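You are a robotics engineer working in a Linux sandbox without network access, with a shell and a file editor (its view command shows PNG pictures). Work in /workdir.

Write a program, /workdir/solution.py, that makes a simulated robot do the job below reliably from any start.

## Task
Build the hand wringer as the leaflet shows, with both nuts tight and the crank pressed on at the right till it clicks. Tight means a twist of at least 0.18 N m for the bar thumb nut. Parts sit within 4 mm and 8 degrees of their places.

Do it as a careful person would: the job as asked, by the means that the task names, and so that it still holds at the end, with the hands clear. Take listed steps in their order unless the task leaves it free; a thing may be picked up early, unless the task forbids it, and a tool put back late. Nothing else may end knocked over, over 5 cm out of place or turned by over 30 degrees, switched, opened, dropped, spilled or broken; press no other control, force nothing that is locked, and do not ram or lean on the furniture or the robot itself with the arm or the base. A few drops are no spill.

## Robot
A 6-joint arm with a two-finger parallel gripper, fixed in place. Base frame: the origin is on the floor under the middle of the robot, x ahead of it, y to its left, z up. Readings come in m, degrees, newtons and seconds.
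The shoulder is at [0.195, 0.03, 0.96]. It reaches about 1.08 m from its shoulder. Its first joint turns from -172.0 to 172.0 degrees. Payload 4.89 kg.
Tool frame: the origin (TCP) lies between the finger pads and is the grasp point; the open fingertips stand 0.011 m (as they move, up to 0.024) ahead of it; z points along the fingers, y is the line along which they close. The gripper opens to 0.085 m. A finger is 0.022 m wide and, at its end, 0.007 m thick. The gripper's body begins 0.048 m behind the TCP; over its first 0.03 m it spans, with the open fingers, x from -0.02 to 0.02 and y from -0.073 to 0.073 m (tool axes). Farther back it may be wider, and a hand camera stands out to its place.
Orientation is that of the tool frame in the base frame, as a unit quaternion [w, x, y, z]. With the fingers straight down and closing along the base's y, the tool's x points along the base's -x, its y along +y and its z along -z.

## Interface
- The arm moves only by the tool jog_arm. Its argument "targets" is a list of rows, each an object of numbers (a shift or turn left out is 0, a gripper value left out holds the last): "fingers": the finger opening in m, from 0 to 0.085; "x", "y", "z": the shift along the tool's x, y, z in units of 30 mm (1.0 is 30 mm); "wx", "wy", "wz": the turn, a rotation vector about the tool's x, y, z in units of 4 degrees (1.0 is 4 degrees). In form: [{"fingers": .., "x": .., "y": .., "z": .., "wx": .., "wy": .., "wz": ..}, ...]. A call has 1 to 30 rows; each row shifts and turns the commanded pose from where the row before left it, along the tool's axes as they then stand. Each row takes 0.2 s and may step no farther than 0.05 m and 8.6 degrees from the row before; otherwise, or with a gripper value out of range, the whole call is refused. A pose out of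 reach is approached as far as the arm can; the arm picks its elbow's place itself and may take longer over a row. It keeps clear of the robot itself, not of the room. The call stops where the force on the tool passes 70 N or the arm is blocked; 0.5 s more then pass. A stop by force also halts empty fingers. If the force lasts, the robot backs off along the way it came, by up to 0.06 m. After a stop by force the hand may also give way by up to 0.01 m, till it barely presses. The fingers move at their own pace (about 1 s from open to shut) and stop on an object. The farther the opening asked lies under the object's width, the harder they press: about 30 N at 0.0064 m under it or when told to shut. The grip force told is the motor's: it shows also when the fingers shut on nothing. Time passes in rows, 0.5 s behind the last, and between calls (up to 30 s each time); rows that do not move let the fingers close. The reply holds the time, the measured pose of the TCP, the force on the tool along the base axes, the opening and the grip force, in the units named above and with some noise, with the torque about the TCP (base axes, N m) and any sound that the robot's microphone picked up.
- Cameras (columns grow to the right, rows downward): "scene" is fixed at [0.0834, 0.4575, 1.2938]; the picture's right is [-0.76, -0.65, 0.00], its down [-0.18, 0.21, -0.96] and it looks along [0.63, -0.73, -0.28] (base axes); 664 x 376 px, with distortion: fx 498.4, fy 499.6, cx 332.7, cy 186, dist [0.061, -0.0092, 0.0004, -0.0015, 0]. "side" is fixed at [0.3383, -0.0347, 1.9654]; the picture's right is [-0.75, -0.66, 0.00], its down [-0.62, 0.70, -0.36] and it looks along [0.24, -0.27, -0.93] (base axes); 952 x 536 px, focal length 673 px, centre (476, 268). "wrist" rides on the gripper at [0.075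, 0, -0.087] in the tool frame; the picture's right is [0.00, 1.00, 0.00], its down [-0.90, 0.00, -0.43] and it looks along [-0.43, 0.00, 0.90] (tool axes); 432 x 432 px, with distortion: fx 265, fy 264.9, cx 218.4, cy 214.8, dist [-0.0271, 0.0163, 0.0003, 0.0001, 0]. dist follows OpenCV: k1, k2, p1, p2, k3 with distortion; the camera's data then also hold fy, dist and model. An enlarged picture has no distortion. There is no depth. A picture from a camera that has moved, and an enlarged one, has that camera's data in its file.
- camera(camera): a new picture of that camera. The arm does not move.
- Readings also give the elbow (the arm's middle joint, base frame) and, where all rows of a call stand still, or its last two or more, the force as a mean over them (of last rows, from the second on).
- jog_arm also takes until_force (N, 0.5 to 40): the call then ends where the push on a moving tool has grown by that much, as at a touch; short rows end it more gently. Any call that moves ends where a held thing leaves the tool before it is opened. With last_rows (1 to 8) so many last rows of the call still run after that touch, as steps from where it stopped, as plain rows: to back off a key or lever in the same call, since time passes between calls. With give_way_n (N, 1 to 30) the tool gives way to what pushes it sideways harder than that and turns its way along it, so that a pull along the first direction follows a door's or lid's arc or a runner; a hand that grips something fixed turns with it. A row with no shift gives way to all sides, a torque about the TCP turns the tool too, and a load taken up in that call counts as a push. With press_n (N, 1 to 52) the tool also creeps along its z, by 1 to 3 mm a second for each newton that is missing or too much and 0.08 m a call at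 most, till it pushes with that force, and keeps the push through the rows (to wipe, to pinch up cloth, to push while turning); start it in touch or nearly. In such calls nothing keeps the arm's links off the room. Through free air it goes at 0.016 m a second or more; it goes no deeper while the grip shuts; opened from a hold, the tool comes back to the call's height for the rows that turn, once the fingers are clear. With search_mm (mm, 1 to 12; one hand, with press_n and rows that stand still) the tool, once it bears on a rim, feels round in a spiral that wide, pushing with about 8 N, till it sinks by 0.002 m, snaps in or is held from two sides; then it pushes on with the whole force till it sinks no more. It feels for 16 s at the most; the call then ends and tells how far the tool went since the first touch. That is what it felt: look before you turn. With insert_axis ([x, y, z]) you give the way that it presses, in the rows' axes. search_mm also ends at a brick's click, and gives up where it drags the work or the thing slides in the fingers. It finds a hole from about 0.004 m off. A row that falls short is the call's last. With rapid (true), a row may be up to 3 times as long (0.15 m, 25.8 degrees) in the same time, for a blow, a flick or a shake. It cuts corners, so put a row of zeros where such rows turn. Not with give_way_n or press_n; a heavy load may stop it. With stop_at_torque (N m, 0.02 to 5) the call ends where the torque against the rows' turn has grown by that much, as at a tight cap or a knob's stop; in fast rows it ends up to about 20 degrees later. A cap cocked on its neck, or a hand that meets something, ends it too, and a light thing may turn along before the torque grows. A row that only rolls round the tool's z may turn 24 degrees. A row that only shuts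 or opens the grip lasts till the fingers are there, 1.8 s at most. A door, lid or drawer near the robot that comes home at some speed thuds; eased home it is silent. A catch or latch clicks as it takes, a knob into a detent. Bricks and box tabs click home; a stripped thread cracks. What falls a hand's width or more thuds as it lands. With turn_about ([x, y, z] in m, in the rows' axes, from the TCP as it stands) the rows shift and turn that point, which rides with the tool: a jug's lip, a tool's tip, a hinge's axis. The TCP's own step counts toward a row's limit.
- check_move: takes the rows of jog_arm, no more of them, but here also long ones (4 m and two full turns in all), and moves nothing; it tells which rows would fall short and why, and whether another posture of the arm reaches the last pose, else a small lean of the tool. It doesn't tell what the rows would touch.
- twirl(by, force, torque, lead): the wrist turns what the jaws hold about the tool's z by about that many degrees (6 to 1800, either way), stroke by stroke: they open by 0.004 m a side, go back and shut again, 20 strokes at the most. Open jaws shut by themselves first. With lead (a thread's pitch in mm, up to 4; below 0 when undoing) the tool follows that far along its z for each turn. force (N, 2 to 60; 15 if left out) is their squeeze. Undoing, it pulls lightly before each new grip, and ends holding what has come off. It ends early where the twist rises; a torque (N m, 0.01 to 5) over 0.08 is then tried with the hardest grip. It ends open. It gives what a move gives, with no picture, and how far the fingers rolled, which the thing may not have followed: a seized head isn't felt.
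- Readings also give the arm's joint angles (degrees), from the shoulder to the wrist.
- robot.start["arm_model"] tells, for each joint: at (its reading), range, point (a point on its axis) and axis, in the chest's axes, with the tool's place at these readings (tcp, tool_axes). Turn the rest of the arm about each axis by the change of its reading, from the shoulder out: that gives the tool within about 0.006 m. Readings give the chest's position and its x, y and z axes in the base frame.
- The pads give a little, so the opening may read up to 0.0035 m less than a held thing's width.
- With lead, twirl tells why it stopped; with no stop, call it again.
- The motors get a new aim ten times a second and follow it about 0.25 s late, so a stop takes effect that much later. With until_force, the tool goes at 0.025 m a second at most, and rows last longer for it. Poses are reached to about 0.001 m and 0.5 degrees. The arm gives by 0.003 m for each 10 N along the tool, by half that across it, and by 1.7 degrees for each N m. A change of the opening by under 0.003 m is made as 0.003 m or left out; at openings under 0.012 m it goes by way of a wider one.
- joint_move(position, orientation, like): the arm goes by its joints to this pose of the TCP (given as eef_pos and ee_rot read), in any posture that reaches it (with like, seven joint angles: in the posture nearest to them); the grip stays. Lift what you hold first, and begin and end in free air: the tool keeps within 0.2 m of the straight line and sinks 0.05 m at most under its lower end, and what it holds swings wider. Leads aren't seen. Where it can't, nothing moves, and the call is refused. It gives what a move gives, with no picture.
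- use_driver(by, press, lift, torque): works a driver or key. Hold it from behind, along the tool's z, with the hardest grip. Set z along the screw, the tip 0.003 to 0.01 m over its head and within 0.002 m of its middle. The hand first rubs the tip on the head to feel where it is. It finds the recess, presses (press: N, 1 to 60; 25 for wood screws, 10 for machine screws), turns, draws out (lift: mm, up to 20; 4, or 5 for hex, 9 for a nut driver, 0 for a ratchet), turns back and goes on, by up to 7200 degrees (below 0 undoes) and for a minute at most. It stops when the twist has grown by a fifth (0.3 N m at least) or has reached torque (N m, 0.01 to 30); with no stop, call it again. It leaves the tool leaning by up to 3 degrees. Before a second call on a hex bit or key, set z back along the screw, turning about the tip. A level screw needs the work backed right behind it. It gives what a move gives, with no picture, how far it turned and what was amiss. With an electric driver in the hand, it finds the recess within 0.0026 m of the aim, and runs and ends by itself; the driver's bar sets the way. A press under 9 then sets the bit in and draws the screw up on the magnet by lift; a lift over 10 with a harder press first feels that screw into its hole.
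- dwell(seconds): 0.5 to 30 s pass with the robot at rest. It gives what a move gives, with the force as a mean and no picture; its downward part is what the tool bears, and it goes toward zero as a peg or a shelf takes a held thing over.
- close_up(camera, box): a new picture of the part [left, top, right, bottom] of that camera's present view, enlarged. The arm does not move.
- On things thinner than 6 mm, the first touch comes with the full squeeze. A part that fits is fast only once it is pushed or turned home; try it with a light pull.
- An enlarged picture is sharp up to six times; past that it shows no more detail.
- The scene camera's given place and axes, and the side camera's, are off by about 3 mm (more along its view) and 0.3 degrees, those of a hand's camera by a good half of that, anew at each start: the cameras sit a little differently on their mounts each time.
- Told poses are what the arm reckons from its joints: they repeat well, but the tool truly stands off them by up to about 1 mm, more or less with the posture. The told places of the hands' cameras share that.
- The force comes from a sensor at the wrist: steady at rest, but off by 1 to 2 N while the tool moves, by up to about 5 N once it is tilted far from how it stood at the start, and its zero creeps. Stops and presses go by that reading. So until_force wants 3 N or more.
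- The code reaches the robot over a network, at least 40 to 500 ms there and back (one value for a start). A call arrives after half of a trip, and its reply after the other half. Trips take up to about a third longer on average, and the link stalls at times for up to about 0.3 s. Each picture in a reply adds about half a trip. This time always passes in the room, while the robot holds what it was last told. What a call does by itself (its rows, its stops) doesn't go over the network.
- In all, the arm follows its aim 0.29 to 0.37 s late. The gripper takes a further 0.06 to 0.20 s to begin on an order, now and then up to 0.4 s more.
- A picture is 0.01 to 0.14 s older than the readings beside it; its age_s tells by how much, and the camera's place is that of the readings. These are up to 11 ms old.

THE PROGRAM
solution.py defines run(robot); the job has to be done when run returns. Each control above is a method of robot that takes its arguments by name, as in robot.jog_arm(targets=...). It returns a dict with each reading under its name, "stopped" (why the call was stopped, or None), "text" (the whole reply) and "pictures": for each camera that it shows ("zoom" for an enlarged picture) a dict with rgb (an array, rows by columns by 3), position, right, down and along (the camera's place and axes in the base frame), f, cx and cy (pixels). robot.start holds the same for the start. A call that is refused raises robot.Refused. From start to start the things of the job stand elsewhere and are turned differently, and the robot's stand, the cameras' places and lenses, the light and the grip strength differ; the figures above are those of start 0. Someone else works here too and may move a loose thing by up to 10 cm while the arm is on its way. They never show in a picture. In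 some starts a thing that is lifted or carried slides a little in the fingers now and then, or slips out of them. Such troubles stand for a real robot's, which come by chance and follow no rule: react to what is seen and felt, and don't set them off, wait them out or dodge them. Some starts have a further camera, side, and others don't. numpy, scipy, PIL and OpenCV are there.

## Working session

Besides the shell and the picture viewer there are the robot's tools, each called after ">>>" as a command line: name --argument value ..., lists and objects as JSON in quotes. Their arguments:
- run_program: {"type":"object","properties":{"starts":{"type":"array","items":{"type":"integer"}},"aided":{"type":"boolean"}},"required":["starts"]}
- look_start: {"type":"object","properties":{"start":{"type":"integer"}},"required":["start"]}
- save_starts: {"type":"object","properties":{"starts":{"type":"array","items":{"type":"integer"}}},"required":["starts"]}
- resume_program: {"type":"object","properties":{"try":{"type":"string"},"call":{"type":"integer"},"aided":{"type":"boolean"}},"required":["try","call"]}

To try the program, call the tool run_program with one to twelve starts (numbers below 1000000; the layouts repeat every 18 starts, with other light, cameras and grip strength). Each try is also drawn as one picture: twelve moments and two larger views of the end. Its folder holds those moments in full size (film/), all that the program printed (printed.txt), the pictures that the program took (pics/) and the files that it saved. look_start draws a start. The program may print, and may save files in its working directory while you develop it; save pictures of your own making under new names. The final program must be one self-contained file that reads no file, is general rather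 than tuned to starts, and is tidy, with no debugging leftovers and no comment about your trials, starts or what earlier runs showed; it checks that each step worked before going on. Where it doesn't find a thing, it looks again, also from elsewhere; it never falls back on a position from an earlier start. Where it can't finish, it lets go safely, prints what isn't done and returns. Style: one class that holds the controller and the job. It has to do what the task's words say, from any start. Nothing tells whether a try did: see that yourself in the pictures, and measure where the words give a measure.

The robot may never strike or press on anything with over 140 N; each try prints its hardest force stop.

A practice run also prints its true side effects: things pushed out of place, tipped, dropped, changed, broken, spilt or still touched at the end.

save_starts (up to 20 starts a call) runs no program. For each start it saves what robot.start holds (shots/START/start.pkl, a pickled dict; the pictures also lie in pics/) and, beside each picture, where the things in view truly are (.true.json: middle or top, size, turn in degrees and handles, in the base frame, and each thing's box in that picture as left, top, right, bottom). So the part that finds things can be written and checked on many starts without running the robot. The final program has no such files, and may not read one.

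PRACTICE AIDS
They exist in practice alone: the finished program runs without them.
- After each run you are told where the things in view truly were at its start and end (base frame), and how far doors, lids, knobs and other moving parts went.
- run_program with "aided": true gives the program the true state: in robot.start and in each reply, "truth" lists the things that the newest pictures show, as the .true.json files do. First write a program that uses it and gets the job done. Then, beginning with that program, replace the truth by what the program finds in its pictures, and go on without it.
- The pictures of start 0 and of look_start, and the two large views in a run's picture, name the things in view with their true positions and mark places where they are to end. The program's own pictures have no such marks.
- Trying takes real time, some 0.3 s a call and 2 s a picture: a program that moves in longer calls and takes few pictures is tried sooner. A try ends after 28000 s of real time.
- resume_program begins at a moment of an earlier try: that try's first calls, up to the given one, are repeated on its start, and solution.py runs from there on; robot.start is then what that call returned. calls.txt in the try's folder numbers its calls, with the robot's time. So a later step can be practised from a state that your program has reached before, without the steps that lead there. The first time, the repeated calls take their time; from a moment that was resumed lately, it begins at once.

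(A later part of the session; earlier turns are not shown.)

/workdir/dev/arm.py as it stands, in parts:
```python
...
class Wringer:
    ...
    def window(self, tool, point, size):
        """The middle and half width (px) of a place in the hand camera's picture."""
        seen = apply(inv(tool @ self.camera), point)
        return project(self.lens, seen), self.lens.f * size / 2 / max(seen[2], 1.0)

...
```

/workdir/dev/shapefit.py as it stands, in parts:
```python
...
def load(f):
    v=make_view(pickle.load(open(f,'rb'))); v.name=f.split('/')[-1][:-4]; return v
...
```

```bash
cd /workdir/dev; cat geo.py parts.py
```

```text
from functools import lru_cache
from itertools import product
from types import SimpleNamespace

import cv2
import numpy as np
from scipy.spatial import ConvexHull
from scipy.spatial.transform import Rotation

X, Y, Z = np.eye(3)


# ---------------------------------------------------------------- poses (4 x 4, millimetres)

def unit(v):
    return v / np.maximum(np.linalg.norm(v, axis=-1, keepdims=True), 1e-12)


def pose(place=(0, 0, 0), axes=np.eye(3)):
    T = np.eye(4)
    T[:3, :3], T[:3, 3] = axes, place
    return T


def shift(x=0.0, y=0.0, z=0.0):
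    return pose((x, y, z))


def turn(axis, degrees):
    return pose(axes=Rotation.from_rotvec(unit(np.asarray(axis, float)) * np.radians(degrees)).as_matrix())


def inv(T):
    return pose(-T[:3, :3].T @ T[:3, 3], T[:3, :3].T)


def apply(T, points):
    return np.asarray(points, float) @ T[:3, :3].T + T[:3, 3]


def small(step):
    """The pose of a shift (mm) and a rotation vector (rad)."""
    return pose(step[:3], Rotation.from_rotvec(step[3:]).as_matrix())


def between(A, B):
    """The shift and rotation vector, in A's axes, that lead from A to B."""
    D = inv(A) @ B
    return np.r_[D[:3, 3], Rotation.from_matrix(D[:3, :3]).as_rotvec()]


def apart(A, B):
    """Distance (mm) and angle (degrees) between two poses."""
    step = between(A, B)
    return np.linalg.norm(step[:3]), np.degrees(np.linalg.norm(step[3:]))


# ---------------------------------------------------------------- shapes made of convex pieces

def piece(points, paint, bevel=0.0):
    points = np.asarray(points, float)
    hull = ConvexHull(points)
    faces = hull.equations
    same = np.abs(faces[:, None] - faces[None]).max(axis=2) < 1e-6
    first = same.argmax(axis=1)
    edges = []
    for i, others in enumerate(hull.neighbors):
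        for k, j in enumerate(others):
            if i < j and first[i] != first[j]:
                a, b = points[np.delete(hull.simplices[i], k)]
                edges.append((a, b, faces[i, :3], faces[j, :3]))
    return SimpleNamespace(corners=points[hull.vertices], planes=faces[np.unique(first)],
                           edges=np.array(edges), paint=paint, bevel=bevel)


def box(xs, ys, zs, paint, bevel=0.0):
    return piece([(x, y, z) for x in xs for y in ys for z in zs], paint, bevel)


def prism(outline, ys, paint, bevel=0.0):
    """An outline of (x, z) points drawn out along y."""
    return piece([(x, y, z) for x, z in outline for y in ys], paint, bevel)


def lathe(profile, paint, at=np.eye(4), sides=24, bevel=0.0):
    """A convex profile of (radius, z) points turned about the z axis of a pose."""
    angles = np.arange(sides) * 2 * np.pi / sides
    points = [(r * np.cos(a), r * np.sin(a), z) for r, z in profile for a in angles]
    return piece(apply(at, points), paint, bevel)


def shape(pieces):
    corners = np.vstack([p.corners for p in pieces])
    counts = [len(p.planes) for p in pieces]
    edges = np.vstack([p.edges for p in pieces])
    dots = np.vstack([np.linspace(a, b, int(min(np.linalg.norm(b - a) / 3, 60)) + 2) for a, b in edges[:, :2]])
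    return SimpleNamespace(
        pieces=pieces, hull=corners[ConvexHull(corners).vertices],
        dots=dots[np.unique(np.round(dots / 1.5), axis=0, return_index=True)[1]],
        low=corners.min(axis=0), high=corners.max(axis=0),
        centre=(corners.min(axis=0) + corners.max(axis=0)) / 2,
        radius=np.linalg.norm(np.ptp(corners, axis=0)) / 2,
        planes=np.vstack([p.planes for p in pieces]), starts=np.cumsum([0] + counts[:-1]),
        edges=edges, owner=np.concatenate([np.full(len(p.edges), i) for i, p in enumerate(pieces)]),
        bevel=np.array([p.bevel for p in pieces]), paints=np.array([p.paint for p in pieces]))


def distance(solid, points):
    """A lower bound of each point's distance from a solid; negative inside."""
    heights = points @ solid.planes[:, :3].T + solid.planes[:, 3]
    return np.maximum.reduceat(heights, solid.starts, axis=1).min(axis=1)


def gap(one, A, other, B, enough=15.0):
    """The gap between two placed solids, told up to `enough`."""
    if np.linalg.norm(apply(A, one.centre) - apply(B, other.centre)) > one.radius + other.radius + enough:
        return enough
    least = enough
    for source, target, T in ((one, other, inv(B) @ A), (other, one, inv(A) @ B)):
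        points = apply(T, source.dots)
        points = points[((points > target.low - least) & (points < target.high + least)).all(axis=1)]
        if len(points):
            least = min(least, distance(target, points).min())
    return least


def cast(solid, eye, rays):
    """How far each ray runs before it enters the solid, and through which piece and face normal."""
    slope = rays @ solid.planes[:, :3].T
    slope[np.abs(slope) < 1e-9] = 1e-9
    reach = -(solid.planes[:, :3] @ eye + solid.planes[:, 3]) / slope
    inward = np.where(slope < 0, reach, -np.inf)
    enter = np.maximum.reduceat(inward, solid.starts, axis=1)
    leave = np.minimum.reduceat(np.where(slope > 0, reach, np.inf), solid.starts, axis=1)
    enter[(enter > leave) | (enter < 0)] = np.inf
    depth = enter.min(axis=1)
    return depth, enter.argmin(axis=1), solid.planes[(inward == depth[:, None]).argmax(axis=1), :3]


def project(view, points):
    """Pixels of points given in the camera's axes."""
    return points[..., :2] / np.maximum(points[..., 2:], 1e-6) * view.f + view.centre


def outline(solid, T, view, hiders=(), spacing=5.0):
    """Points on the edges that a view shows of a solid. All poses are in the camera's axes."""
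    eye = inv(T)[:3, 3]
    a, b, n1, n2 = solid.edges.transpose(1, 0, 2)
    front1, front2 = ((eye - a) * n1).sum(axis=1) > 0, ((eye - a) * n2).sum(axis=1) > 0
    bend = (n1 * n2).sum(axis=1)
    rim = front1 != front2
    keep = np.flatnonzero(rim | (front1 & front2 & (bend < 0.83)))
    lengths = np.linalg.norm(project(view, apply(T, a[keep])) - project(view, apply(T, b[keep])), axis=1)
    counts = np.clip(np.floor(lengths / spacing + 0.6), 0, 200).astype(int)
    edge = np.repeat(keep, counts)
    share = (np.arange(len(edge)) - np.repeat(np.cumsum(counts) - counts, counts) + 0.5) / np.repeat(counts, counts)
    sharp = a[edge] + (b - a)[edge] * share[:, None]
    along, mean = unit(b - a)[edge], (n1 + n2)[edge]
    across = unit(np.cross(along, sharp - eye))
    across *= np.where((across * mean).sum(axis=1) < 0, -1, 1)[:, None]
    bevel = solid.bevel[solid.owner[edge]][:, None]
    points = sharp - bevel * mean / (1 + bend[edge, None]) + bevel * np.where(rim[edge, None], across, unit(mean))
    pixels = project(view, apply(T, points))
    seen = (pixels > 4).all(axis=1) & (pixels < view.size - 5).all(axis=1)
    depth = np.linalg.norm(sharp - eye, axis=1)
    side = across * (1.5 * depth / view.f)[:, None]
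    index = np.flatnonzero(seen)
    inner, outer = (cast(solid, eye, unit(sharp[index] + s * side[index] - eye)) for s in (-1, 1))
    own = solid.owner[edge[index]]
    covered = cast(solid, eye, unit(sharp[index] - eye))[0] < depth[index] - 0.3
    flush = (np.isfinite(outer[0]) & ((inner[2] * outer[2]).sum(axis=1) > 0.98)
             & (solid.paints[inner[1]] == solid.paints[outer[1]])
             & (np.abs(np.minimum(inner[0], 1e5) - outer[0]) < 4.0))
    seen[index] = ~covered & ~flush & (inner[1] == own)
    free = np.zeros(len(edge), bool)
    free[index] = ~np.isfinite(outer[0])
    for other, place in hiders:
        index = np.flatnonzero(seen)
        into = inv(place) @ T
        start = apply(into, eye)
        for s in (-2, 2):
            reach = cast(other, start, unit(apply(into, sharp[index] + s * side[index]) - start))[0]
            seen[index[reach < depth[index] + 0.5]] = False
    normals = unit(project(view, apply(T, points + 0.01 * across)) - pixels)
    tangents = unit(project(view, apply(T, points + 0.01 * along)) - pixels)
    normals = unit(normals - tangents * (normals * tangents).sum(axis=1, keepdims=True))
    soft = ~rim[edge] & (bevel[:, 0] > 0)
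    return SimpleNamespace(points=points[seen], pixels=pixels[seen], normals=normals[seen], free=free[seen],
                           weight=np.where(soft, 0.35, 1.0)[seen], paint=solid.paints[solid.owner[edge]][seen],
                           edge=edge[seen], share=share[seen])


def edge_offsets(view, line, reach):
    """For each outline point: up to three colour steps across it, as (offset in px, strength)."""
    steps = np.arange(-reach - 2, reach + 3)
    tangents = line.normals[:, ::-1] * (1, -1)
    profile = 0
    for side in (-1.5, 0, 1.5):
        at = (line.pixels + side * tangents)[:, None] + steps[:, None] * line.normals[:, None]
        at = at.astype(np.float32)
        profile = profile + cv2.remap(view.tone, at[..., 0], at[..., 1], cv2.INTER_LINEAR,
                                      borderMode=cv2.BORDER_REPLICATE) / 3
    rise = np.linalg.norm(profile[:, 2:] - profile[:, :-2], axis=2)
    left, mid, right = rise[:, :-2], rise[:, 1:-1], rise[:, 2:]
    peaks = np.where((mid > left) & (mid >= right), mid, 0)
    best = np.argsort(-peaks, axis=1)[:, :3]
    left, mid, right, peaks = (np.take_along_axis(v, best, axis=1) for v in (left, mid, right, peaks))
    fine = np.clip(0.5 * (left - right) / np.minimum(left - 2 * mid + right, -1e-6), -0.5, 0.5)
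    return best - reach + fine, peaks


def make_view(picture):
    rgb = np.ascontiguousarray(picture['rgb'])
    axes = Rotation.from_matrix(np.c_[picture['right'], picture['down'], picture['along']]).as_matrix()
    smooth = cv2.GaussianBlur(rgb.astype(np.float32), (0, 0), 0.8)
    return SimpleNamespace(rgb=rgb, smooth=smooth, tone=np.sqrt(smooth + 4), f=picture['f'],
                           centre=np.array([picture['cx'], picture['cy']]) - 0.5, size=np.array(rgb.shape[1::-1]),
                           told=pose(1000 * np.asarray(picture['position']), axes))


# ---------------------------------------------------------------- the kit, in the axes of the built wringer:
# x from front to back, y along the rollers to the left, z up from the work board

ALONG_Y = turn(X, -90)
SIDES = (1, -1)


def frame_shape():
    pieces = [box((-58, 58), (-110, 110), (3, 15), 'green', 2.0)]
    for s in SIDES:
        ys = (83 * s, 97 * s)
        pieces.append(box((41 * s, 45 * s), (-60, 60), (14, 18.5), 'green', 0.8))
        pieces.append(prism([(-52, 15), (52, 15), (33, 49.6), (-33, 49.6)], ys, 'green'))
        for t in SIDES:
            post = [(13 * t, 49.6), (33 * t, 49.6), (33 * t, 155), (15.5 * t, 155), (13 * t, 152)]
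            pieces.append(prism(post, ys, 'green', 0.5))
        pieces.append(lathe([(3, 155), (3, 175.6), (2.3, 176.4)], 'steel', shift(-23 * s, 90 * s), 16))
    return shape(pieces)


def pan_shape():
    pieces = [box((-37, 37), (-79, 79), (0, 2), 'steel')]
    for s in SIDES:
        pieces.append(box((37 * s, 40 * s), (-77, 77), (0, 18), 'steel', 1.4))
        pieces.append(box((-35, 35), (79 * s, 82 * s), (0, 18), 'steel', 1.4))
        for t in SIDES:
            corner = [(37, 77), (40, 77), (38.6, 80.6), (35, 82), (35, 79)]
            pieces.append(piece([(x * s, y * t, z) for x, y in corner for z in (0, 17.6)], 'steel', 0.3))
    return shape(pieces)


def bearing_shape():
    pieces = [box((-12.5, 12.5), (-7.6, 7.6), (0, 13.8), 'wood')]
    for s in SIDES:
        pieces.append(box((-17.4, 17.4), (7.6 * s, 11.6 * s), (0, 13.7), 'wood', 0.6))
        wall = [(6.4 * s, 13.8), (12.5 * s, 13.8), (12.5 * s, 26.8), (9 * s, 26.8), (6.4 * s, 21.8)]
        pieces.append(prism(wall, (-11.55, 11.55), 'wood', 0.3))
    return shape(pieces)


def pressure_block_shape():
    return shape([box((-12.5, 12.5), (-7.6, 7.6), (0, 21.9), 'black'),
                  lathe([(7.5, 21.9), (8.55, 28), (7.55, 33.9)], 'yellow', sides=20)]
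                 + [box((-17.4, 17.4), (7.6 * s, 11.6 * s), (0, 21.9), 'black', 0.7) for s in SIDES])


def drive_roller_shape():
    return shape([lathe([(19, -77), (19, 77)], 'cream', ALONG_Y, 40),
                  lathe([(6, -109.5), (6, 103.6)], 'steel', ALONG_Y, 20),
                  lathe([(4.8, -127.8), (4.8, -109.5)], 'steel', ALONG_Y, 20)])


def pressure_roller_shape():
    return shape([lathe([(19, -77), (19, 77)], 'red', ALONG_Y, 40), lathe([(6, -83), (6, 83)], 'steel', ALONG_Y, 12)]
                 + [lathe([(12.4, 82.8 * s), (12.4, 98.8 * s)], 'brass', ALONG_Y, 28, 0.6) for s in SIDES])


def bar_shape():
    return shape([box((-31, 31), (-102, 102), (0, 10), 'green'), box((-8, 8), (-60, 60), (7, 25.6), 'green', 1.8)]
                 + [lathe([(3.7, -0.02), (3.7, 10.02)], 'hole', shift(-23 * s, 90 * s), 16) for s in SIDES])


def nut_shape():
    return shape([lathe([(12.9, -7), (12.9, 7)], 'brass', sides=32), lathe([(3.2, -7.02), (3.2, 7.02)], 'hole')])


def crank_shape():
    """The bore opens towards +y at the origin, and the arm hangs down."""
    return shape([lathe([(12, -21), (12, 0)], 'red', ALONG_Y, 28, 0.8),
                  box((-7, 7), (-8.2, -0.1), (-55, -10), 'red', 1.2),
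                  lathe([(4.9, -8.2), (7.6, -16), (9, -42), (5.9, -50)], 'wood', shift(z=-48) @ ALONG_Y, 16),
                  lathe([(5, -1), (5, 0.02)], 'hole', ALONG_Y, 20)])


def fingertip(opening):
    """How far the fingertips stand ahead of the TCP."""
    return np.sqrt(57.5 ** 2 - (opening / 2 - 5.7) ** 2) - 33.2


def strut(a, b, radius, half_width):
    """A link of the gripper between two (y, z) points."""
    ring = radius * np.array([(np.cos(t), np.sin(t)) for t in np.arange(8) * np.pi / 4 + 0.1])
    return [(x, y, z) for y, z in np.vstack([a + ring, b + ring]) for x in (-half_width, half_width)]


@lru_cache(maxsize=None)
def hand_shape(opening):
    """The gripper with its camera and the arm's last joint, in the tool's axes."""
    half, tip = opening / 2, fingertip(opening)
    knuckle, heel = np.array([half + 7.5, tip - 44.5]), np.array([half + 25.5, tip - 51])
    swing = np.radians(46) * (1 - opening / 85)
    elbow = np.array([30.6, -83.5]) + 37.3 * np.array([np.cos(swing - 0.12), np.sin(swing - 0.12)])
    finger = [[(x, y, z) for x in (-11, 11) for y in (half, half + 7.3) for z in (tip - 37.5, tip)],
              [(x, half + y, tip + z) for x in (-8, 8) for y, z in ((7, -1), (11, -2), (14, -8), (15, -40), (7, -40))],
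              strut(knuckle, heel, 6.5, 14), strut(knuckle, np.array([13.2, -77.5]), 6.5, 19.5),
              strut(heel, elbow, 6.5, 14), strut(elbow, np.array([30.6, -83.5]), 6.5, 10)]
    pieces = [piece(np.array(points) * (1, s, 1), 'hand') for points in finger for s in SIDES]
    palm = [(x, y * s, z) for x in (-18, 18) for s in SIDES for y, z in ((14, -50), (22, -60), (42, -84), (38, -100))]
    return shape(pieces + [piece(palm, 'hand'), lathe([(38, -92), (38, -150)], 'hand', sides=12),
                           lathe([(42, -150), (42, -300)], 'hand', sides=12),
                           box((-56, -36), (-12, 12), (-112, -72), 'hand'),
                           prism([(36, -122), (36, -106), (62, -86), (86, -74), (99, -100), (74, -113)], (-15, 15), 'hand')])


BENCH = -12.0
BOARD = box((-215, 95), (-430, 370), (BENCH, 0), 'board')
LEAFLET = prism([(102, BENCH), (253, 255), (298, BENCH)], (-32, 392), 'leaflet')
GROUND = shape([BOARD, box((-250, 500), (-1100, 900), (-60, BENCH), 'bench')])
ROOM = shape([LEAFLET, box((235, 500), (-1100, 900), (BENCH, 260), 'stock'),
              box((215, 500), (-1100, 900), (490, 900), 'shelf'), box((330, 500), (-1100, 900), (0, 900), 'wall')])
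FRAME = frame_shape()
SHAPES = {'drip pan': pan_shape(), 'bearing block': bearing_shape(), 'drive roller': drive_roller_shape(),
          'pressure roller': pressure_roller_shape(), 'pressure block': pressure_block_shape(),
          'top bar': bar_shape(), 'thumb nut': nut_shape(), 'crank': crank_shape()}
```

```bash
cd /workdir/dev; cat arm.py e5.py
```

```text
DOWN = pose(axes=np.diag([-1.0, 1.0, -1.0]))
OPEN = 85.0
ROW_UNITS = np.array([1 / 30] * 3 + [np.degrees(1) / 4] * 3)


def facing_down(yaw=0.0, lean=0.0):
    """The tool's axes with the fingers down, leaning by some degrees the way the hand camera looks."""
    return turn(Z, yaw) @ turn(Y, -lean) @ DOWN


def lifted(T, height):
    return shift(z=height) @ T


def blend(A, B, step=40.0, angle=8.0, extra_roll=0.0):
    """Evenly spaced poses after A up to B: the tool's z swings the short way while the tool rolls about it."""
    axis = np.cross(A[:3, 2], B[:3, 2])
    swing = unit(axis) * np.arctan2(np.linalg.norm(axis), A[:3, 2] @ B[:3, 2])
    roll = between(pose(axes=Rotation.from_rotvec(swing).as_matrix()) @ A, B)[5] + np.radians(extra_roll)
    way = B[:3, 3] - A[:3, 3]
    count = max(1, int(np.ceil(max(np.linalg.norm(way) / step,
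                                   np.degrees(np.hypot(np.linalg.norm(swing), roll)) / angle))))
    return [pose(A[:3, 3] + way * t, Rotation.from_rotvec(swing * t).as_matrix() @ A[:3, :3]
                 @ Rotation.from_rotvec(Z * roll * t).as_matrix()) for t in np.arange(1, count + 1) / count]


class Wringer:
    """Controls the arm and builds the hand wringer."""

    def __init__(self, robot):
        self.robot = robot
        self.reading = robot.start
        self.aim = self.tool
        first = make_view(robot.start['pictures']['wrist'])
        self.lens = SimpleNamespace(f=first.f, centre=first.centre, size=first.size)
        self.mounts = [inv(self.tool) @ first.told]
        self.mount = self.mounts[0]
        self.camera_error = np.eye(4)
        self.arm = self.read_arm()
        self.frame = None
        self.built = []
        self.loose = []
        self.held = None

    # ------------------------------------------------------------ readings and kinematics

    @property
    def tool(self):
        w, x, y, z = self.reading['ee_rot']
        return pose(1000 * np.array(self.reading['eef_pos']), Rotation.from_quat([x, y, z, w]).as_matrix())

    @property
    def opening(self):
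        return 1000 * self.reading['opening']

    @property
    def force(self):
        return np.array(self.reading['ft_force'])

    @property
    def camera(self):
        """The hand camera's true pose in the tool."""
        return self.mount @ self.camera_error

    def read_arm(self):
        model = self.robot.start['arm_model']
        point, side = 1000 * np.array(model['point']), np.array(model['axis'][1])
        flat = point - np.outer(point @ side, side)
        return SimpleNamespace(
            base=point[0] + 1000 * np.array(self.robot.start['chest position']),
            upper=np.linalg.norm(flat[3] - flat[1]), fore=np.linalg.norm(flat[4] - flat[3]),
            offset=(point[5] - point[0]) @ side,
            link=abs((point[6] - point[5]) @ np.array(model['axis'][5])),
            hand=abs((1000 * np.array(model['tcp']) - point[5]) @ np.array(model['axis'][6])),
            roll_limit=model['range'][6][1] - 4)

    def posture(self, T):
        """The last joint's angle and the wrist's joints for a tool pose; None if it is out of reach."""
        arm, x, z = self.arm, T[:3, 0], T[:3, 2]
        wrist = T[:3, 3] - arm.hand * z - arm.base
        radius = np.hypot(wrist[0], wrist[1])
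        if radius < arm.offset + 70:
            return None
        heading = np.arctan2(wrist[1], wrist[0]) - np.arcsin(arm.offset / radius)
        side = np.array([-np.sin(heading), np.cos(heading), 0])
        link = unit(np.cross(z, side))
        inner = wrist - arm.link * link
        span = np.linalg.norm(inner - arm.offset * side)
        roll = np.degrees(np.arctan2(np.cross(-link, x) @ z, -link @ x))
        if not 170 < span < arm.upper + arm.fore - 4 or abs(z @ side) > 0.9 or abs(roll) > arm.roll_limit:
            return None
        return SimpleNamespace(roll=roll, spare=arm.upper + arm.fore - span,
                               joints=arm.base + np.array([wrist, inner, inner - arm.offset * side]))

    # ------------------------------------------------------------ free space

    def obstacles(self, skip=None):
        fixed = [(FRAME, self.frame)] + [(SHAPES[part.kind], part.pose) for part in self.built if part is not skip]
        return fixed + [(thing.solid, thing.pose) for thing in self.loose if thing is not skip]

    def clearance(self, T, opening, load=None, skip=None, ground=True):
        """The least gap round the hand at a tool pose, and round a load (solid, pose in the tool) in it."""
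        posture = self.posture(T)
        if posture is None:
            return -np.inf
        if self.frame is None:
            return np.inf
        hand = hand_shape(round(opening))
        least = distance(ROOM, apply(inv(self.frame), posture.joints)).min() - 60
        for solid, place in [(hand, T)] + ([(load[0], T @ load[1])] if load else []):
            least = min(least, distance(ROOM, apply(inv(self.frame) @ place, solid.dots[::2])).min(),
                        *(gap(solid, place, *other) for other in self.obstacles(skip)))
            if ground:
                least = min(least, self.height(solid, place))
        return least

    def height(self, solid, place):
        """How far a solid stands above the board and the bench."""
        points = apply(inv(self.frame) @ place, solid.dots)
        return distance(GROUND, points[points[:, 2] < points[:, 2].min() + 14]).min()

    @property
    def load(self):
        return (SHAPES[self.held.kind], self.held.pose) if self.held else None

    def trace(self, corners):
        """Poses along straight legs, rolling the way the last joint allows; None if some are out of reach."""
        path = [corners[0]]
        for corner in corners[1:]:
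            for extra_roll in (0, 360, -360):
                leg = blend(path[-1], corner, extra_roll=extra_roll)
                postures = [self.posture(T) for T in leg]
                if all(postures) and np.abs(np.diff([p.roll for p in postures] + [postures[-1].roll])).max() < 60:
                    before = self.posture(path[-1])
                    if before is None or abs(before.roll - postures[0].roll) < 60:
                        path += leg
                        break
            else:
                return None
        return path[1:]

    def raised(self, T, level):
        """The pose above T at a level, drawn towards the robot as far as its reach asks."""
        above = lifted(T, max(0.0, level - T[2, 3]))
        inward = unit((self.arm.base - T[:3, 3]) * (1, 1, 0))
        for pull in range(0, 300, 20):
            if self.posture(pose(inward * pull) @ above):
                return pose(inward * pull) @ above
        return above

    def route(self, goal, opening):
        """A clear path from the present aim to a goal: as low and direct as the room allows."""
        start = self.aim
        ends = [self.clearance(T, opening, self.load) for T in (start, goal)]
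        floor = self.frame[2, 3] if self.frame is not None else start[2, 3] - 250
        options = [[start, goal]]
        for level in floor + np.array([90, 160, 230, 270, 320]):
            up, over = self.raised(start, level), self.raised(goal, level)
            options += [[start, over, goal], [start, up, goal], [start, up, over, goal]]
        if self.frame is not None:
            for level in (230, 300):
                up, over = self.raised(start, floor + level), self.raised(goal, floor + level)
                front = apply(self.frame, (-130, -60, level))
                options.append([start, up, pose(front, up[:3, :3]), pose(front, over[:3, :3]), over, goal])
        for corners in options:
            corners = [T for i, T in enumerate(corners) if i == 0 or sum(apart(corners[i - 1], T)) > 0.01]
            path = self.trace(corners) if len(corners) > 1 else [goal]
            if path and all(self.clearance(T, opening, self.load) >= self.margin(T, (start, goal), ends)
                            for A, B in zip([start] + path, path) for T in blend(A, B, 14, 4.1)):
                return path
        return None

    @staticmethod
    def margin(T, ends, gaps):
        """The gap asked of a path: 12 mm, and less close to an end that has less itself."""
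        return min([12.0] + [max(g, -5) - 1 + 0.1 * np.linalg.norm(T[:3, 3] - E[:3, 3]) for E, g in zip(ends, gaps)])

    # ------------------------------------------------------------ moving

    def jog(self, path, fingers=None, **options):
        """Runs the tool through poses; tells whether it got to the last."""
        for first in range(0, len(path), 30):
            poses = path[first:first + 30]
            rows = [dict(zip(('x', 'y', 'z', 'wx', 'wy', 'wz'), map(float, between(A, B) * ROW_UNITS)))
                    for A, B in zip([self.aim] + poses, poses)]
            if fingers is not None:
                rows[0]['fingers'] = float(fingers) / 1000
            self.reading = self.robot.jog_arm(targets=rows, **options)
            off, askew = apart(self.tool, poses[-1])
            if self.reading['stopped'] or off > 15 or askew > 5 or 'fell short' in self.reading['text']:
                self.aim = self.tool
                return False
            self.aim = poses[-1]
        return True

    def line(self, goal, step=40.0, **options):
        return self.jog(blend(self.aim, goal, step), **options)

    def fingers(self, opening):
        self.jog([self.aim], fingers=np.clip(opening, 0, OPEN))

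    def travel(self, goal, opening=None):
        """Goes to a pose through free air."""
        path = self.route(goal, max(self.opening, opening or 0))
        if path is None or not self.jog(path + [goal], fingers=opening):
            return False
        off, askew = apart(self.tool, goal)
        if off > 1.5 or askew > 0.8:
            self.aim = self.tool
        return True

    # ------------------------------------------------------------ taking pictures

    def window(self, tool, point, size):
        """The middle and half width (px) of a place in the hand camera's picture."""
        seen = apply(inv(tool @ self.camera), point)
        return project(self.lens, seen), self.lens.f * size / 2 / max(seen[2], 1.0)

    def snap(self, point=None, size=None):
        """An enlarged picture of a place, or the whole picture without its distortion."""
        width = self.lens.size.min()
        middle, half = self.window(self.tool, point, size) if size else (self.lens.size / 2, width / 2)
        half = np.clip(half, width / 12, width / 2)
        middle = np.clip(middle, half, self.lens.size - half)
        corners = [int(round(c)) for c in np.r_[middle - half, middle + half]]
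        view = make_view(self.robot.close_up(camera='wrist', box=corners)['pictures']['zoom'])
        self.mounts.append(inv(self.tool) @ view.told)
        self.mount = self.mounts[0] @ small(np.mean([between(self.mounts[0], M) for M in self.mounts], axis=0))
        view.tool, view.opening = view.told @ inv(self.mount), self.opening
        view.eye = view.told @ self.camera_error
        return view

    def stations(self, point, size, count, skip=None):
        """Tool poses that show a place from well spread directions, past the fingers and the frame."""
        radial = np.degrees(np.arctan2(*(point - self.arm.base)[1::-1]))
        found = []
        for slant, azimuth in [(0, radial)] + list(product((22, 36, 48), radial + np.arange(-180, 180, 36))):
            back = apply(turn(Z, azimuth) @ turn(Y, -slant), Z)
            if self.hidden(point, back, min(size, 40) / 3, skip):
                continue
            for reach, lean, yaw in product((330, 260) if size < 150 else (350, 400), (0, 15, -15, 30),
                                            (radial, azimuth)):
                axes = facing_down(yaw, lean)
                T = pose(point + back * reach - apply(axes, self.camera[:3, 3]), axes[:3, :3])
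                (u, v), half = self.window(T, point, size * 0.7)
                if (half < u < self.lens.size[0] - half and half < v < 0.62 * self.lens.size[1] - half
                        and self.clearance(T, OPEN) >= 14):
                    found.append((back, T, 0.004 * slant + 0.002 * apart(facing_down(radial), axes)[1]))
                    break
        chosen = []
        while found and len(chosen) < count:
            spread = [min([np.arccos(np.clip(back @ other, -1, 1)) for other, _ in chosen] + [0.8]) - cost
                      for back, _, cost in found]
            chosen.append(found.pop(int(np.argmax(spread)))[:2])
        return [T for _, T in chosen]

    def hidden(self, point, back, radius, skip=None):
        """Whether the frame, its parts or the room stand between a place and a camera in some direction."""
        blockers = [(ROOM, self.frame), (FRAME, self.frame)] + [(SHAPES[p.kind], p.pose) for p in self.built
                                                                if p is not skip]
        eye = point + 330 * back
        rays = point + radius * np.array([0 * Z, X, -X, Y, -Y]) - eye
        return any((cast(solid, apply(inv(T), eye), unit(rays) @ T[:3, :3])[0] < 330 - 2 * radius).any()
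                   for solid, T in blockers)

import pickle, time
def log(*a):
    with open('log.txt','a') as f: print(*a,file=f)
def keep(v,name,**kw):
    d={k:getattr(v,k) for k in ('rgb','f','centre','size','told','tool','opening')}; d.update(kw); pickle.dump(d,open(name+'.pkl','wb'))
class Spy:
    def __init__(s,r): s.r=r; s.start=r.start; s.truth={}; s.eat(r.start)
    def eat(s,rep):
        t=rep.get('truth') or []
        if isinstance(t,dict): t=t['things']
        for x in t:
            if 'size' in x: s.truth[(x['name'],tuple(x['centre']))]=x
    def __getattr__(s,n):
        def f(**kw):
            rep=getattr(s.r,n)(**kw); s.eat(rep)
            if rep.get('stopped') or 'short' in rep['text']: log(n,rep['text'])
            return rep
        return f
def run(robot):
    r=Spy(robot); w=Wringer(r)
    for k,y in enumerate((-200,-400)):
        log('lookout',w.travel(shift(420,y,1240)@facing_down(0,-10),OPEN)); keep(w.snap(),f'look{k}')
    d=[x for x in r.truth.values() if x['name']=='drive roller'][0]['centre']
    w.frame=shift(d[0]*1000+60,d[1]*1000-320,892)
    for k,(yaw,lean,back) in enumerate([(0,-15,(-0.1,0,1)),(70,5,(-0.2,-0.55,1)),(10,20,(-0.9,0,1)),(-90,0,(0,0.5,1)),(-150,-10,(0.1,0.1,1))]):
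        axes=facing_down(yaw,lean); P=apply(w.frame,(0,0,90))
        T=pose(P+unit(np.array(back))*330-apply(axes,w.camera[:3,3]),axes[:3,:3])
        t=time.time(); ok=w.travel(T); log('cal',k,ok,round(time.time()-t,1))
        if ok: keep(w.snap(P,290),f'cal{k}',frame=w.frame)
    for k,y in enumerate((230,0,-230,-430)):
        for back in (0,40,80,120,160):
            T=w.frame@shift(-90-back,y*(1-back/600),310)@facing_down(-back/4*np.sign(-y),back/8-8)
            if w.clearance(T,OPEN)>14: break
        ok=w.travel(T); log('over',k,back,ok)
        if ok: keep(w.snap(),f'over{k}',frame=w.frame)
    names={'drip pan':'drip pan','bearing block':'bearing block','pressure block':'pressure block','drive roller':'drive roller','pressure roller':'pressure roller','top bar':'top bar','bar thumb nut':'thumb nut','wringer crank':'crank'}
    things=sorted([x for x in r.truth.values() if x['name'] in names],key=lambda x:x['centre'][1])
    pickle.dump(things,open('truth.pkl','wb'))
    for i,x in enumerate(things):
        kind=names[x['name']]; P=1000*np.array(x['centre'])+np.random.uniform(-5,5,3); size=2*SHAPES[kind].radius+40
        t=time.time(); S=w.stations(P,size,3); t=time.time()-t
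        for k,T in enumerate(S):
            ok=w.travel(T)
            log(kind,k,ok,round(t,1),np.round(unit((T@w.camera)[:3,3]-P),2),w.reading['time_s'])
            if ok: keep(w.snap(P,size),f'p{i:02d}_{k}',frame=w.frame,kind=kind,truth=x,P=P)
```

```bash
cd /workdir; ls runs/006_start1 | head -80 | tr '\n' ' '; cat runs/006_start1/log.txt; cat dev/mont.py dev/shapefit.py; cat > dev/sheet.py <<'E'
import sys,pickle,cv2,numpy as np
out,cols,scale=sys.argv[1],int(sys.argv[2]),float(sys.argv[3])
ims=[]
for f in sys.argv[4:]:
    im=pickle.load(open(f,'rb'))['rgb'][...,::-1].copy()
    im=cv2.resize(im,None,fx=scale,fy=scale,interpolation=cv2.INTER_AREA)
    cv2.putText(im,f.split('/')[-2][-4:]+' '+f.split('/')[-1][:-4],(2,11),0,0.4,(255,0,255),1); ims.append(im)
while len(ims)%cols: ims.append(ims[0]*0)
cv2.imwrite(out,np.vstack([np.hstack(ims[i:i+cols]) for i in range(0,len(ims),cols)]))
E
python dev/sheet.py my/a.png 4 0.8 runs/006_start1/{look*,cal*,over*}.pkl
```

```text
cal0.pkl cal1.pkl cal2.pkl cal3.pkl cal4.pkl calls.txt film film.png log.txt look0.pkl look1.pkl over0.pkl over1.pkl over2.pkl over3.pkl p00_0.pkl p00_1.pkl p00_2.pkl p01_0.pkl p01_1.pkl p01_2.pkl p02_0.pkl p02_1.pkl p02_2.pkl p03_0.pkl p03_1.pkl p03_2.pkl p04_0.pkl p04_1.pkl p04_2.pkl p05_0.pkl p05_1.pkl p05_2.pkl p06_0.pkl p06_1.pkl p06_2.pkl p07_0.pkl p07_1.pkl p07_2.pkl p08_0.pkl p08_1.pkl p08_2.pkl p09_0.pkl p09_1.pkl p09_2.pkl p10_0.pkl p10_1.pkl p10_2.pkl pics printed.txt solution.py truth.pkl lookout True
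lookout True
cal 0 True 1.7
cal 1 True 1.9
cal 2 True 1.8
cal 3 True 2.4
cal 4 True 1.7
over 0 0 True
over 1 0 True
over 2 0 True
over 3 120 True
thumb nut 0 True 0.0 [-0.25  0.28  0.93] 37.0
thumb nut 1 True 0.0 [0.37 0.64 0.67] 40.5
thumb nut 2 True 0.0 [-0.68 -0.3   0.67] 45.8
top bar 0 True 0.1 [-0.14  0.57  0.81] 49.3
top bar 1 True 0.1 [-0.74  0.06  0.67] 52.2
top bar 2 True 0.1 [-0.56  0.48  0.67] 54.6
thumb nut 0 True 0.0 [-0.03  0.37  0.93] 56.9
thumb nut 1 True 0.0 [-0.54 -0.23  0.81] 59.8
thumb nut 2 True 0.0 [-0.49  0.56  0.67] 62.5
crank 0 True 0.0 [-0.  0.  1.] 64.8
crank 1 True 0.0 [-0.04  0.74  0.67] 67.6
crank 2 True 0.0 [-0.72  0.19  0.67] 70.7
pressure block 0 True 0.0 [-0.12  0.36  0.93] 74.6
pressure block 1 True 0.0 [-0.74 -0.    0.67] 77.3
pressure block 2 True 0.0 [-0.18 -0.56  0.81] 81.6
drip pan 0 True 0.0 [0. 0. 1.] 85.8
drip pan 1 True 0.0 [-0.25  0.7   0.67] 88.7
drip pan 2 True 0.0 [-0.74 -0.03  0.67] 91.8
bearing block 0 True 0.0 [0. 0. 1.] 94.7
bearing block 1 True 0.0 [-0.4   0.63  0.67] 97.5
bearing block 2 True 0.0 [-0.72 -0.19  0.67] 100.6
pressure block 0 True 0.1 [0. 0. 1.] 104.5
pressure block 1 True 0.1 [-0.48  0.57  0.67] 107.3
pressure block 2 True 0.1 [-0.69 -0.28  0.67] 110.4
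bearing block 0 True 0.0 [0. 0. 1.] 112.8
bearing block 1 True 0.0 [-0.47  0.57  0.67] 115.7
bearing block 2 True 0.0 [-0.69 -0.27  0.67] 118.8
pressure roller 0 True 0.0 [ 0. -0.  1.] 121.9
pressure roller 1 True 0.0 [-0.54  0.51  0.67] 124.7
pressure roller 2 True 0.0 [-0.65 -0.36  0.67] 127.8
drive roller 0 True 0.0 [0. 0. 1.] 130.9
drive roller 1 True 0.0 [-0.62  0.42  0.67] 133.8
drive roller 2 True 0.0 [-0.59 -0.46  0.67] 136.6
import sys, cv2, numpy as np
# mont.py out cols scale files...
out,cols,sc=sys.argv[1],int(sys.argv[2]),float(sys.argv[3])
ims=[cv2.imread(f) for f in sys.argv[4:]]
h=max(i.shape[0] for i in ims); w=max(i.shape[1] for i in ims)
rows=(len(ims)+cols-1)//cols
M=np.zeros((rows*h,cols*w,3),np.uint8)
for k,i in enumerate(ims):
    i=i.copy(); cv2.putText(i,sys.argv[4+k].split('/')[-1][:-4],(3,14),0,0.45,(255,0,255),1)
    M[k//cols*h:k//cols*h+i.shape[0],k%cols*w:k%cols*w+i.shape[1]]=i
if sc!=1: M=cv2.resize(M,None,fx=sc,fy=sc,interpolation=cv2.INTER_AREA if sc<1 else cv2.INTER_CUBIC)
cv2.imwrite(out,M)
import sys,pickle; sys.path.insert(0,'/workdir/dev')
from geo import *
from scipy.optimize import least_squares
def load(f):
    v=make_view(pickle.load(open(f,'rb'))); v.name=f.split('/')[-1][:-4]; return v
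def draw(view,solid,Tc,hiders=(),sc=1,im=None,col=(0,255,255)):
    if im is None:
        im=cv2.resize(view.rgb[:,:,::-1],None,fx=sc,fy=sc,interpolation=cv2.INTER_CUBIC)
        im=(255*(im/255.)**0.7).astype(np.uint8)
    l=outline(solid,Tc,view,hiders,spacing=3)
    for p,w in zip(l.pixels,l.weight):
        q=np.round((p+0.5)*sc-0.5).astype(int); im[q[1]:q[1]+1,q[0]:q[0]+1]=col if w==1 else (255,0,255)
    return im
def jointfit(build,par,free,T,views,reaches=(14,10,6,4,3,2,2),vsig=(0.5,0.002),hand=None,hsig=(0.01,1e-5),psig=(5,5,5,.1,.1,.1),hiders=None,pix=0.0):
    """par dict; pose T; per-view corrections; hand-eye."""
    par=dict(par); H=np.eye(4) if hand is None else hand.copy(); V=[np.zeros(6) for v in views]; T0=T.copy(); p0=dict(par)
    nf=len(free); N=nf+12+6*len(views)
    for reach in reaches:
      for rep in range(2):
        S=build(par); Sp=[]
        for k in free:
            q=dict(par); q[k]+=0.01; Sp.append(build(q))
        rowsJ=[];rowsr=[];roww=[];stat=[]
        for vi,v in enumerate(views):
            C=v.told@H@small(V[vi]); Tc=inv(C)@T
            l=outline(S,Tc,v,[(s,inv(C)@P) for s,P in hiders(v)] if hiders else (),spacing=4)
            if len(l.points)==0: continue
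            off,st=edge_offsets(v,l,reach)
            sc=np.minimum(st,1.0)*np.exp(-0.5*(off/(reach*0.6))**2); k=sc.argmax(1); r=off[np.arange(len(k)),k]; s=st[np.arange(len(k)),k]
            J=np.zeros((len(r),N)); Pc=apply(Tc,l.points)
            g=np.c_[l.normals*v.f/Pc[:,2:],-(l.normals*Pc[:,:2]).sum(1)*v.f/Pc[:,2]**2]
            go=g@Tc[:3,:3]
            J[:,nf:nf+6]=np.c_[go,np.cross(l.points,go)]
            J[:,nf+6:nf+12]=-np.c_[g,np.cross(Pc,g)]; J[:,nf+12+6*vi:nf+18+6*vi]=J[:,nf+6:nf+12]
            for j,S2 in enumerate(Sp):
                # match edges between the two builds
                E=S.edges[l.edge]; m1=(E[:,0]+E[:,1])/2; m2=(S2.edges[:,0]+S2.edges[:,1])/2
                d=np.linalg.norm(m1[:,None]-m2[None],axis=2)+100*(S.owner[l.edge][:,None]!=S2.owner[None]); E2=S2.edges[d.argmin(1)].copy()
                fl=np.linalg.norm(E2[:,0]-E[:,0],axis=1)>np.linalg.norm(E2[:,1]-E[:,0],axis=1); E2[fl,:2]=E2[fl][:,[1,0]]
                dp=((E2[:,0]-E[:,0])*(1-l.share[:,None])+(E2[:,1]-E[:,1])*l.share[:,None])
                dp[d.min(1)>0.1]=0
                db=(S2.bevel-S.bevel)[S.owner[l.edge]]/np.maximum(S.bevel[S.owner[l.edge]],1e-6)
                dp+=db[:,None]*(l.points-(E[:,0]+(E[:,1]-E[:,0])*l.share[:,None]))
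                J[:,j]=(go*dp).sum(1)/0.01
            rowsJ.append(J);rowsr.append(r);roww.append(l.weight*np.clip((s-0.12)/0.5,0,1)); stat.append((v.name,len(r),round(float(np.mean((np.abs(r)<1)&(s>0.15))),2)))
        J=np.vstack(rowsJ);r=np.concatenate(rowsr);w0=np.concatenate(roww)
        sig=np.r_[[3.0]*nf,psig,[hsig[0]]*3,[hsig[1]]*3,([vsig[0]]*3+[vsig[1]]*3)*len(views)]
        cur=np.r_[[par[k]-p0[k] for k in free],between(T0,T),between(np.eye(4) if hand is None else hand,H),np.concatenate(V)]
        x=np.zeros(N)
        for it in range(6):
            e=r-J@x; w=w0/(1+(e/(0.25*reach))**2)/4
            x=np.linalg.solve(J.T@(J*w[:,None])+np.diag(sig**-2.),J.T@(w*r)-cur/sig**2)
        for j,k in enumerate(free): par[k]+=x[j]
        T=T@small(x[nf:nf+6]); H=H@small(x[nf+6:nf+12])
        for vi in range(len(views)): V[vi]=V[vi]+x[nf+12+6*vi:nf+18+6*vi]
    cov=np.sqrt(np.diag(np.linalg.inv(J.T@(J*w[:,None])+np.diag(sig**-2.))))
    print({k:f'{par[k]:.2f}±{cov[j]:.2f}' for j,k in enumerate(free)}); print('pose',T[:3,3].round(2),np.degrees(Rotation.from_matrix(T[:3,:3]).as_rotvec()).round(2)); print(stat)
    return par,T,H,V
def sheet(name,S,T,views,H,V,cols=3,sc=1,hiders=None):
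    ims=[]
    for v,d in zip(views,V):
        C=v.told@H@small(d); ims.append(draw(v,S,inv(C)@T,[(s,inv(C)@P) for s,P in hiders(v)] if hiders else (),sc=sc))
    while len(ims)%cols: ims.append(ims[0]*0)
    cv2.imwrite(name,np.vstack([np.hstack(ims[i:i+cols]) for i in range(0,len(ims),cols)]))
```

View /workdir/my/a.png

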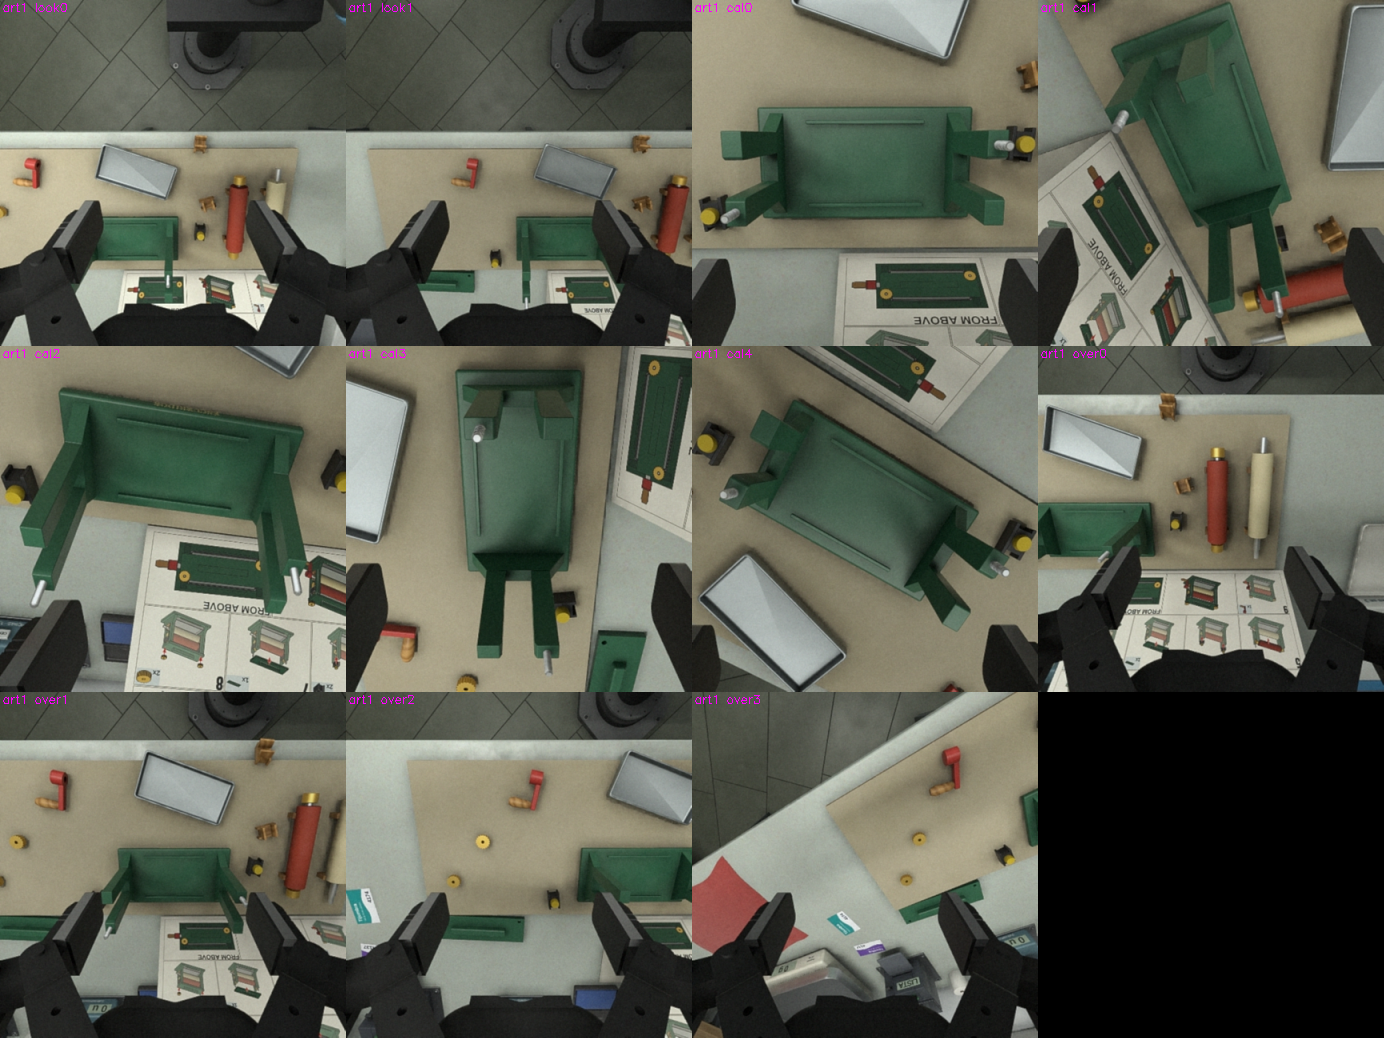

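```bash
cd /workdir; python dev/sheet.py my/a.png 9 0.36 runs/006_start1/p[01]*.pkl; sed -i 's/facing_down(0,-10),OPEN/facing_down(0,12),OPEN/; s/shift(420,y,1240)/shift(430,y,1240)/' dev/e5.py; cd dev; cat geo.py parts.py arm.py e5.py > ../solution.py
```

```text
(no output)
```

View /workdir/my/a.png

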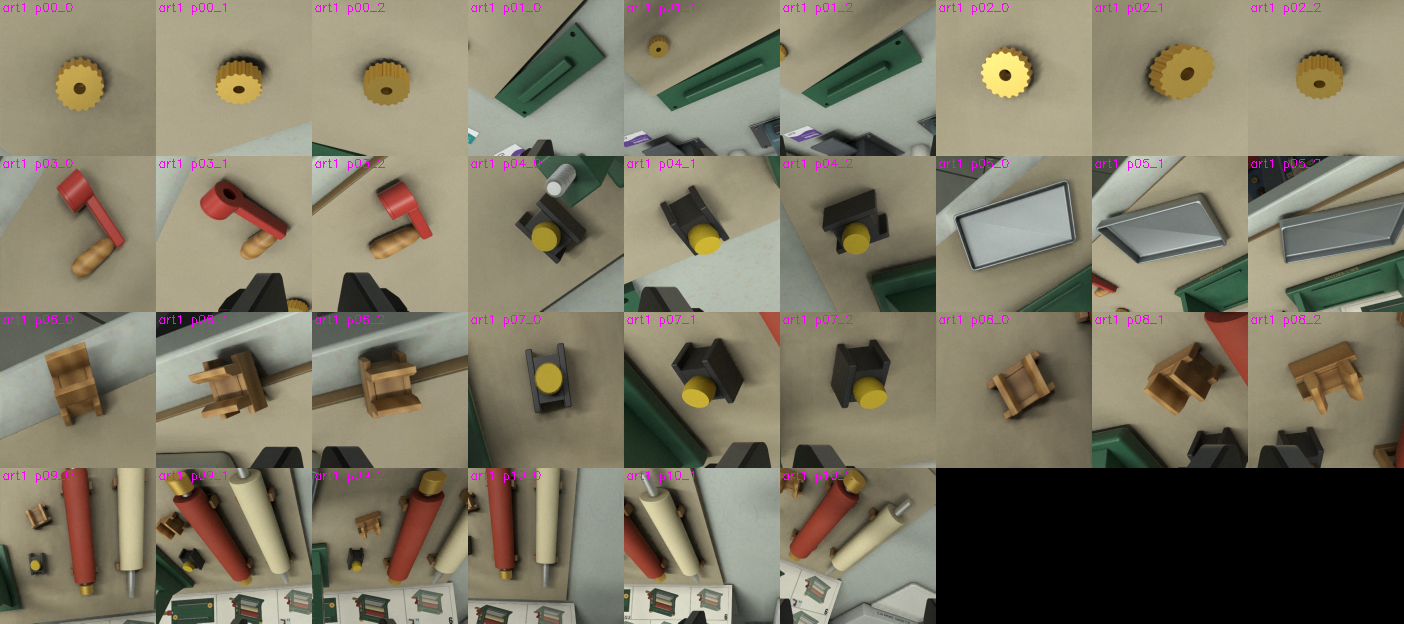

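```bash
cd /workdir/dev; python - <<'E'
s=open('arm.py').read()
s=s.replace("""self.window(T, point, size * 0.7)
                if (half < u < self.lens.size[0] - half and half < v < 0.62 * self.lens.size[1] - half""","""self.window(T, point, size)
                if (half < u < self.lens.size[0] - half and half < v < 0.62 * self.lens.size[1] - 0.45 * half""")
open('arm.py','w').write(s)
E
cat geo.py parts.py arm.py e5.py > ../solution.py
```

```text
(no output)
```

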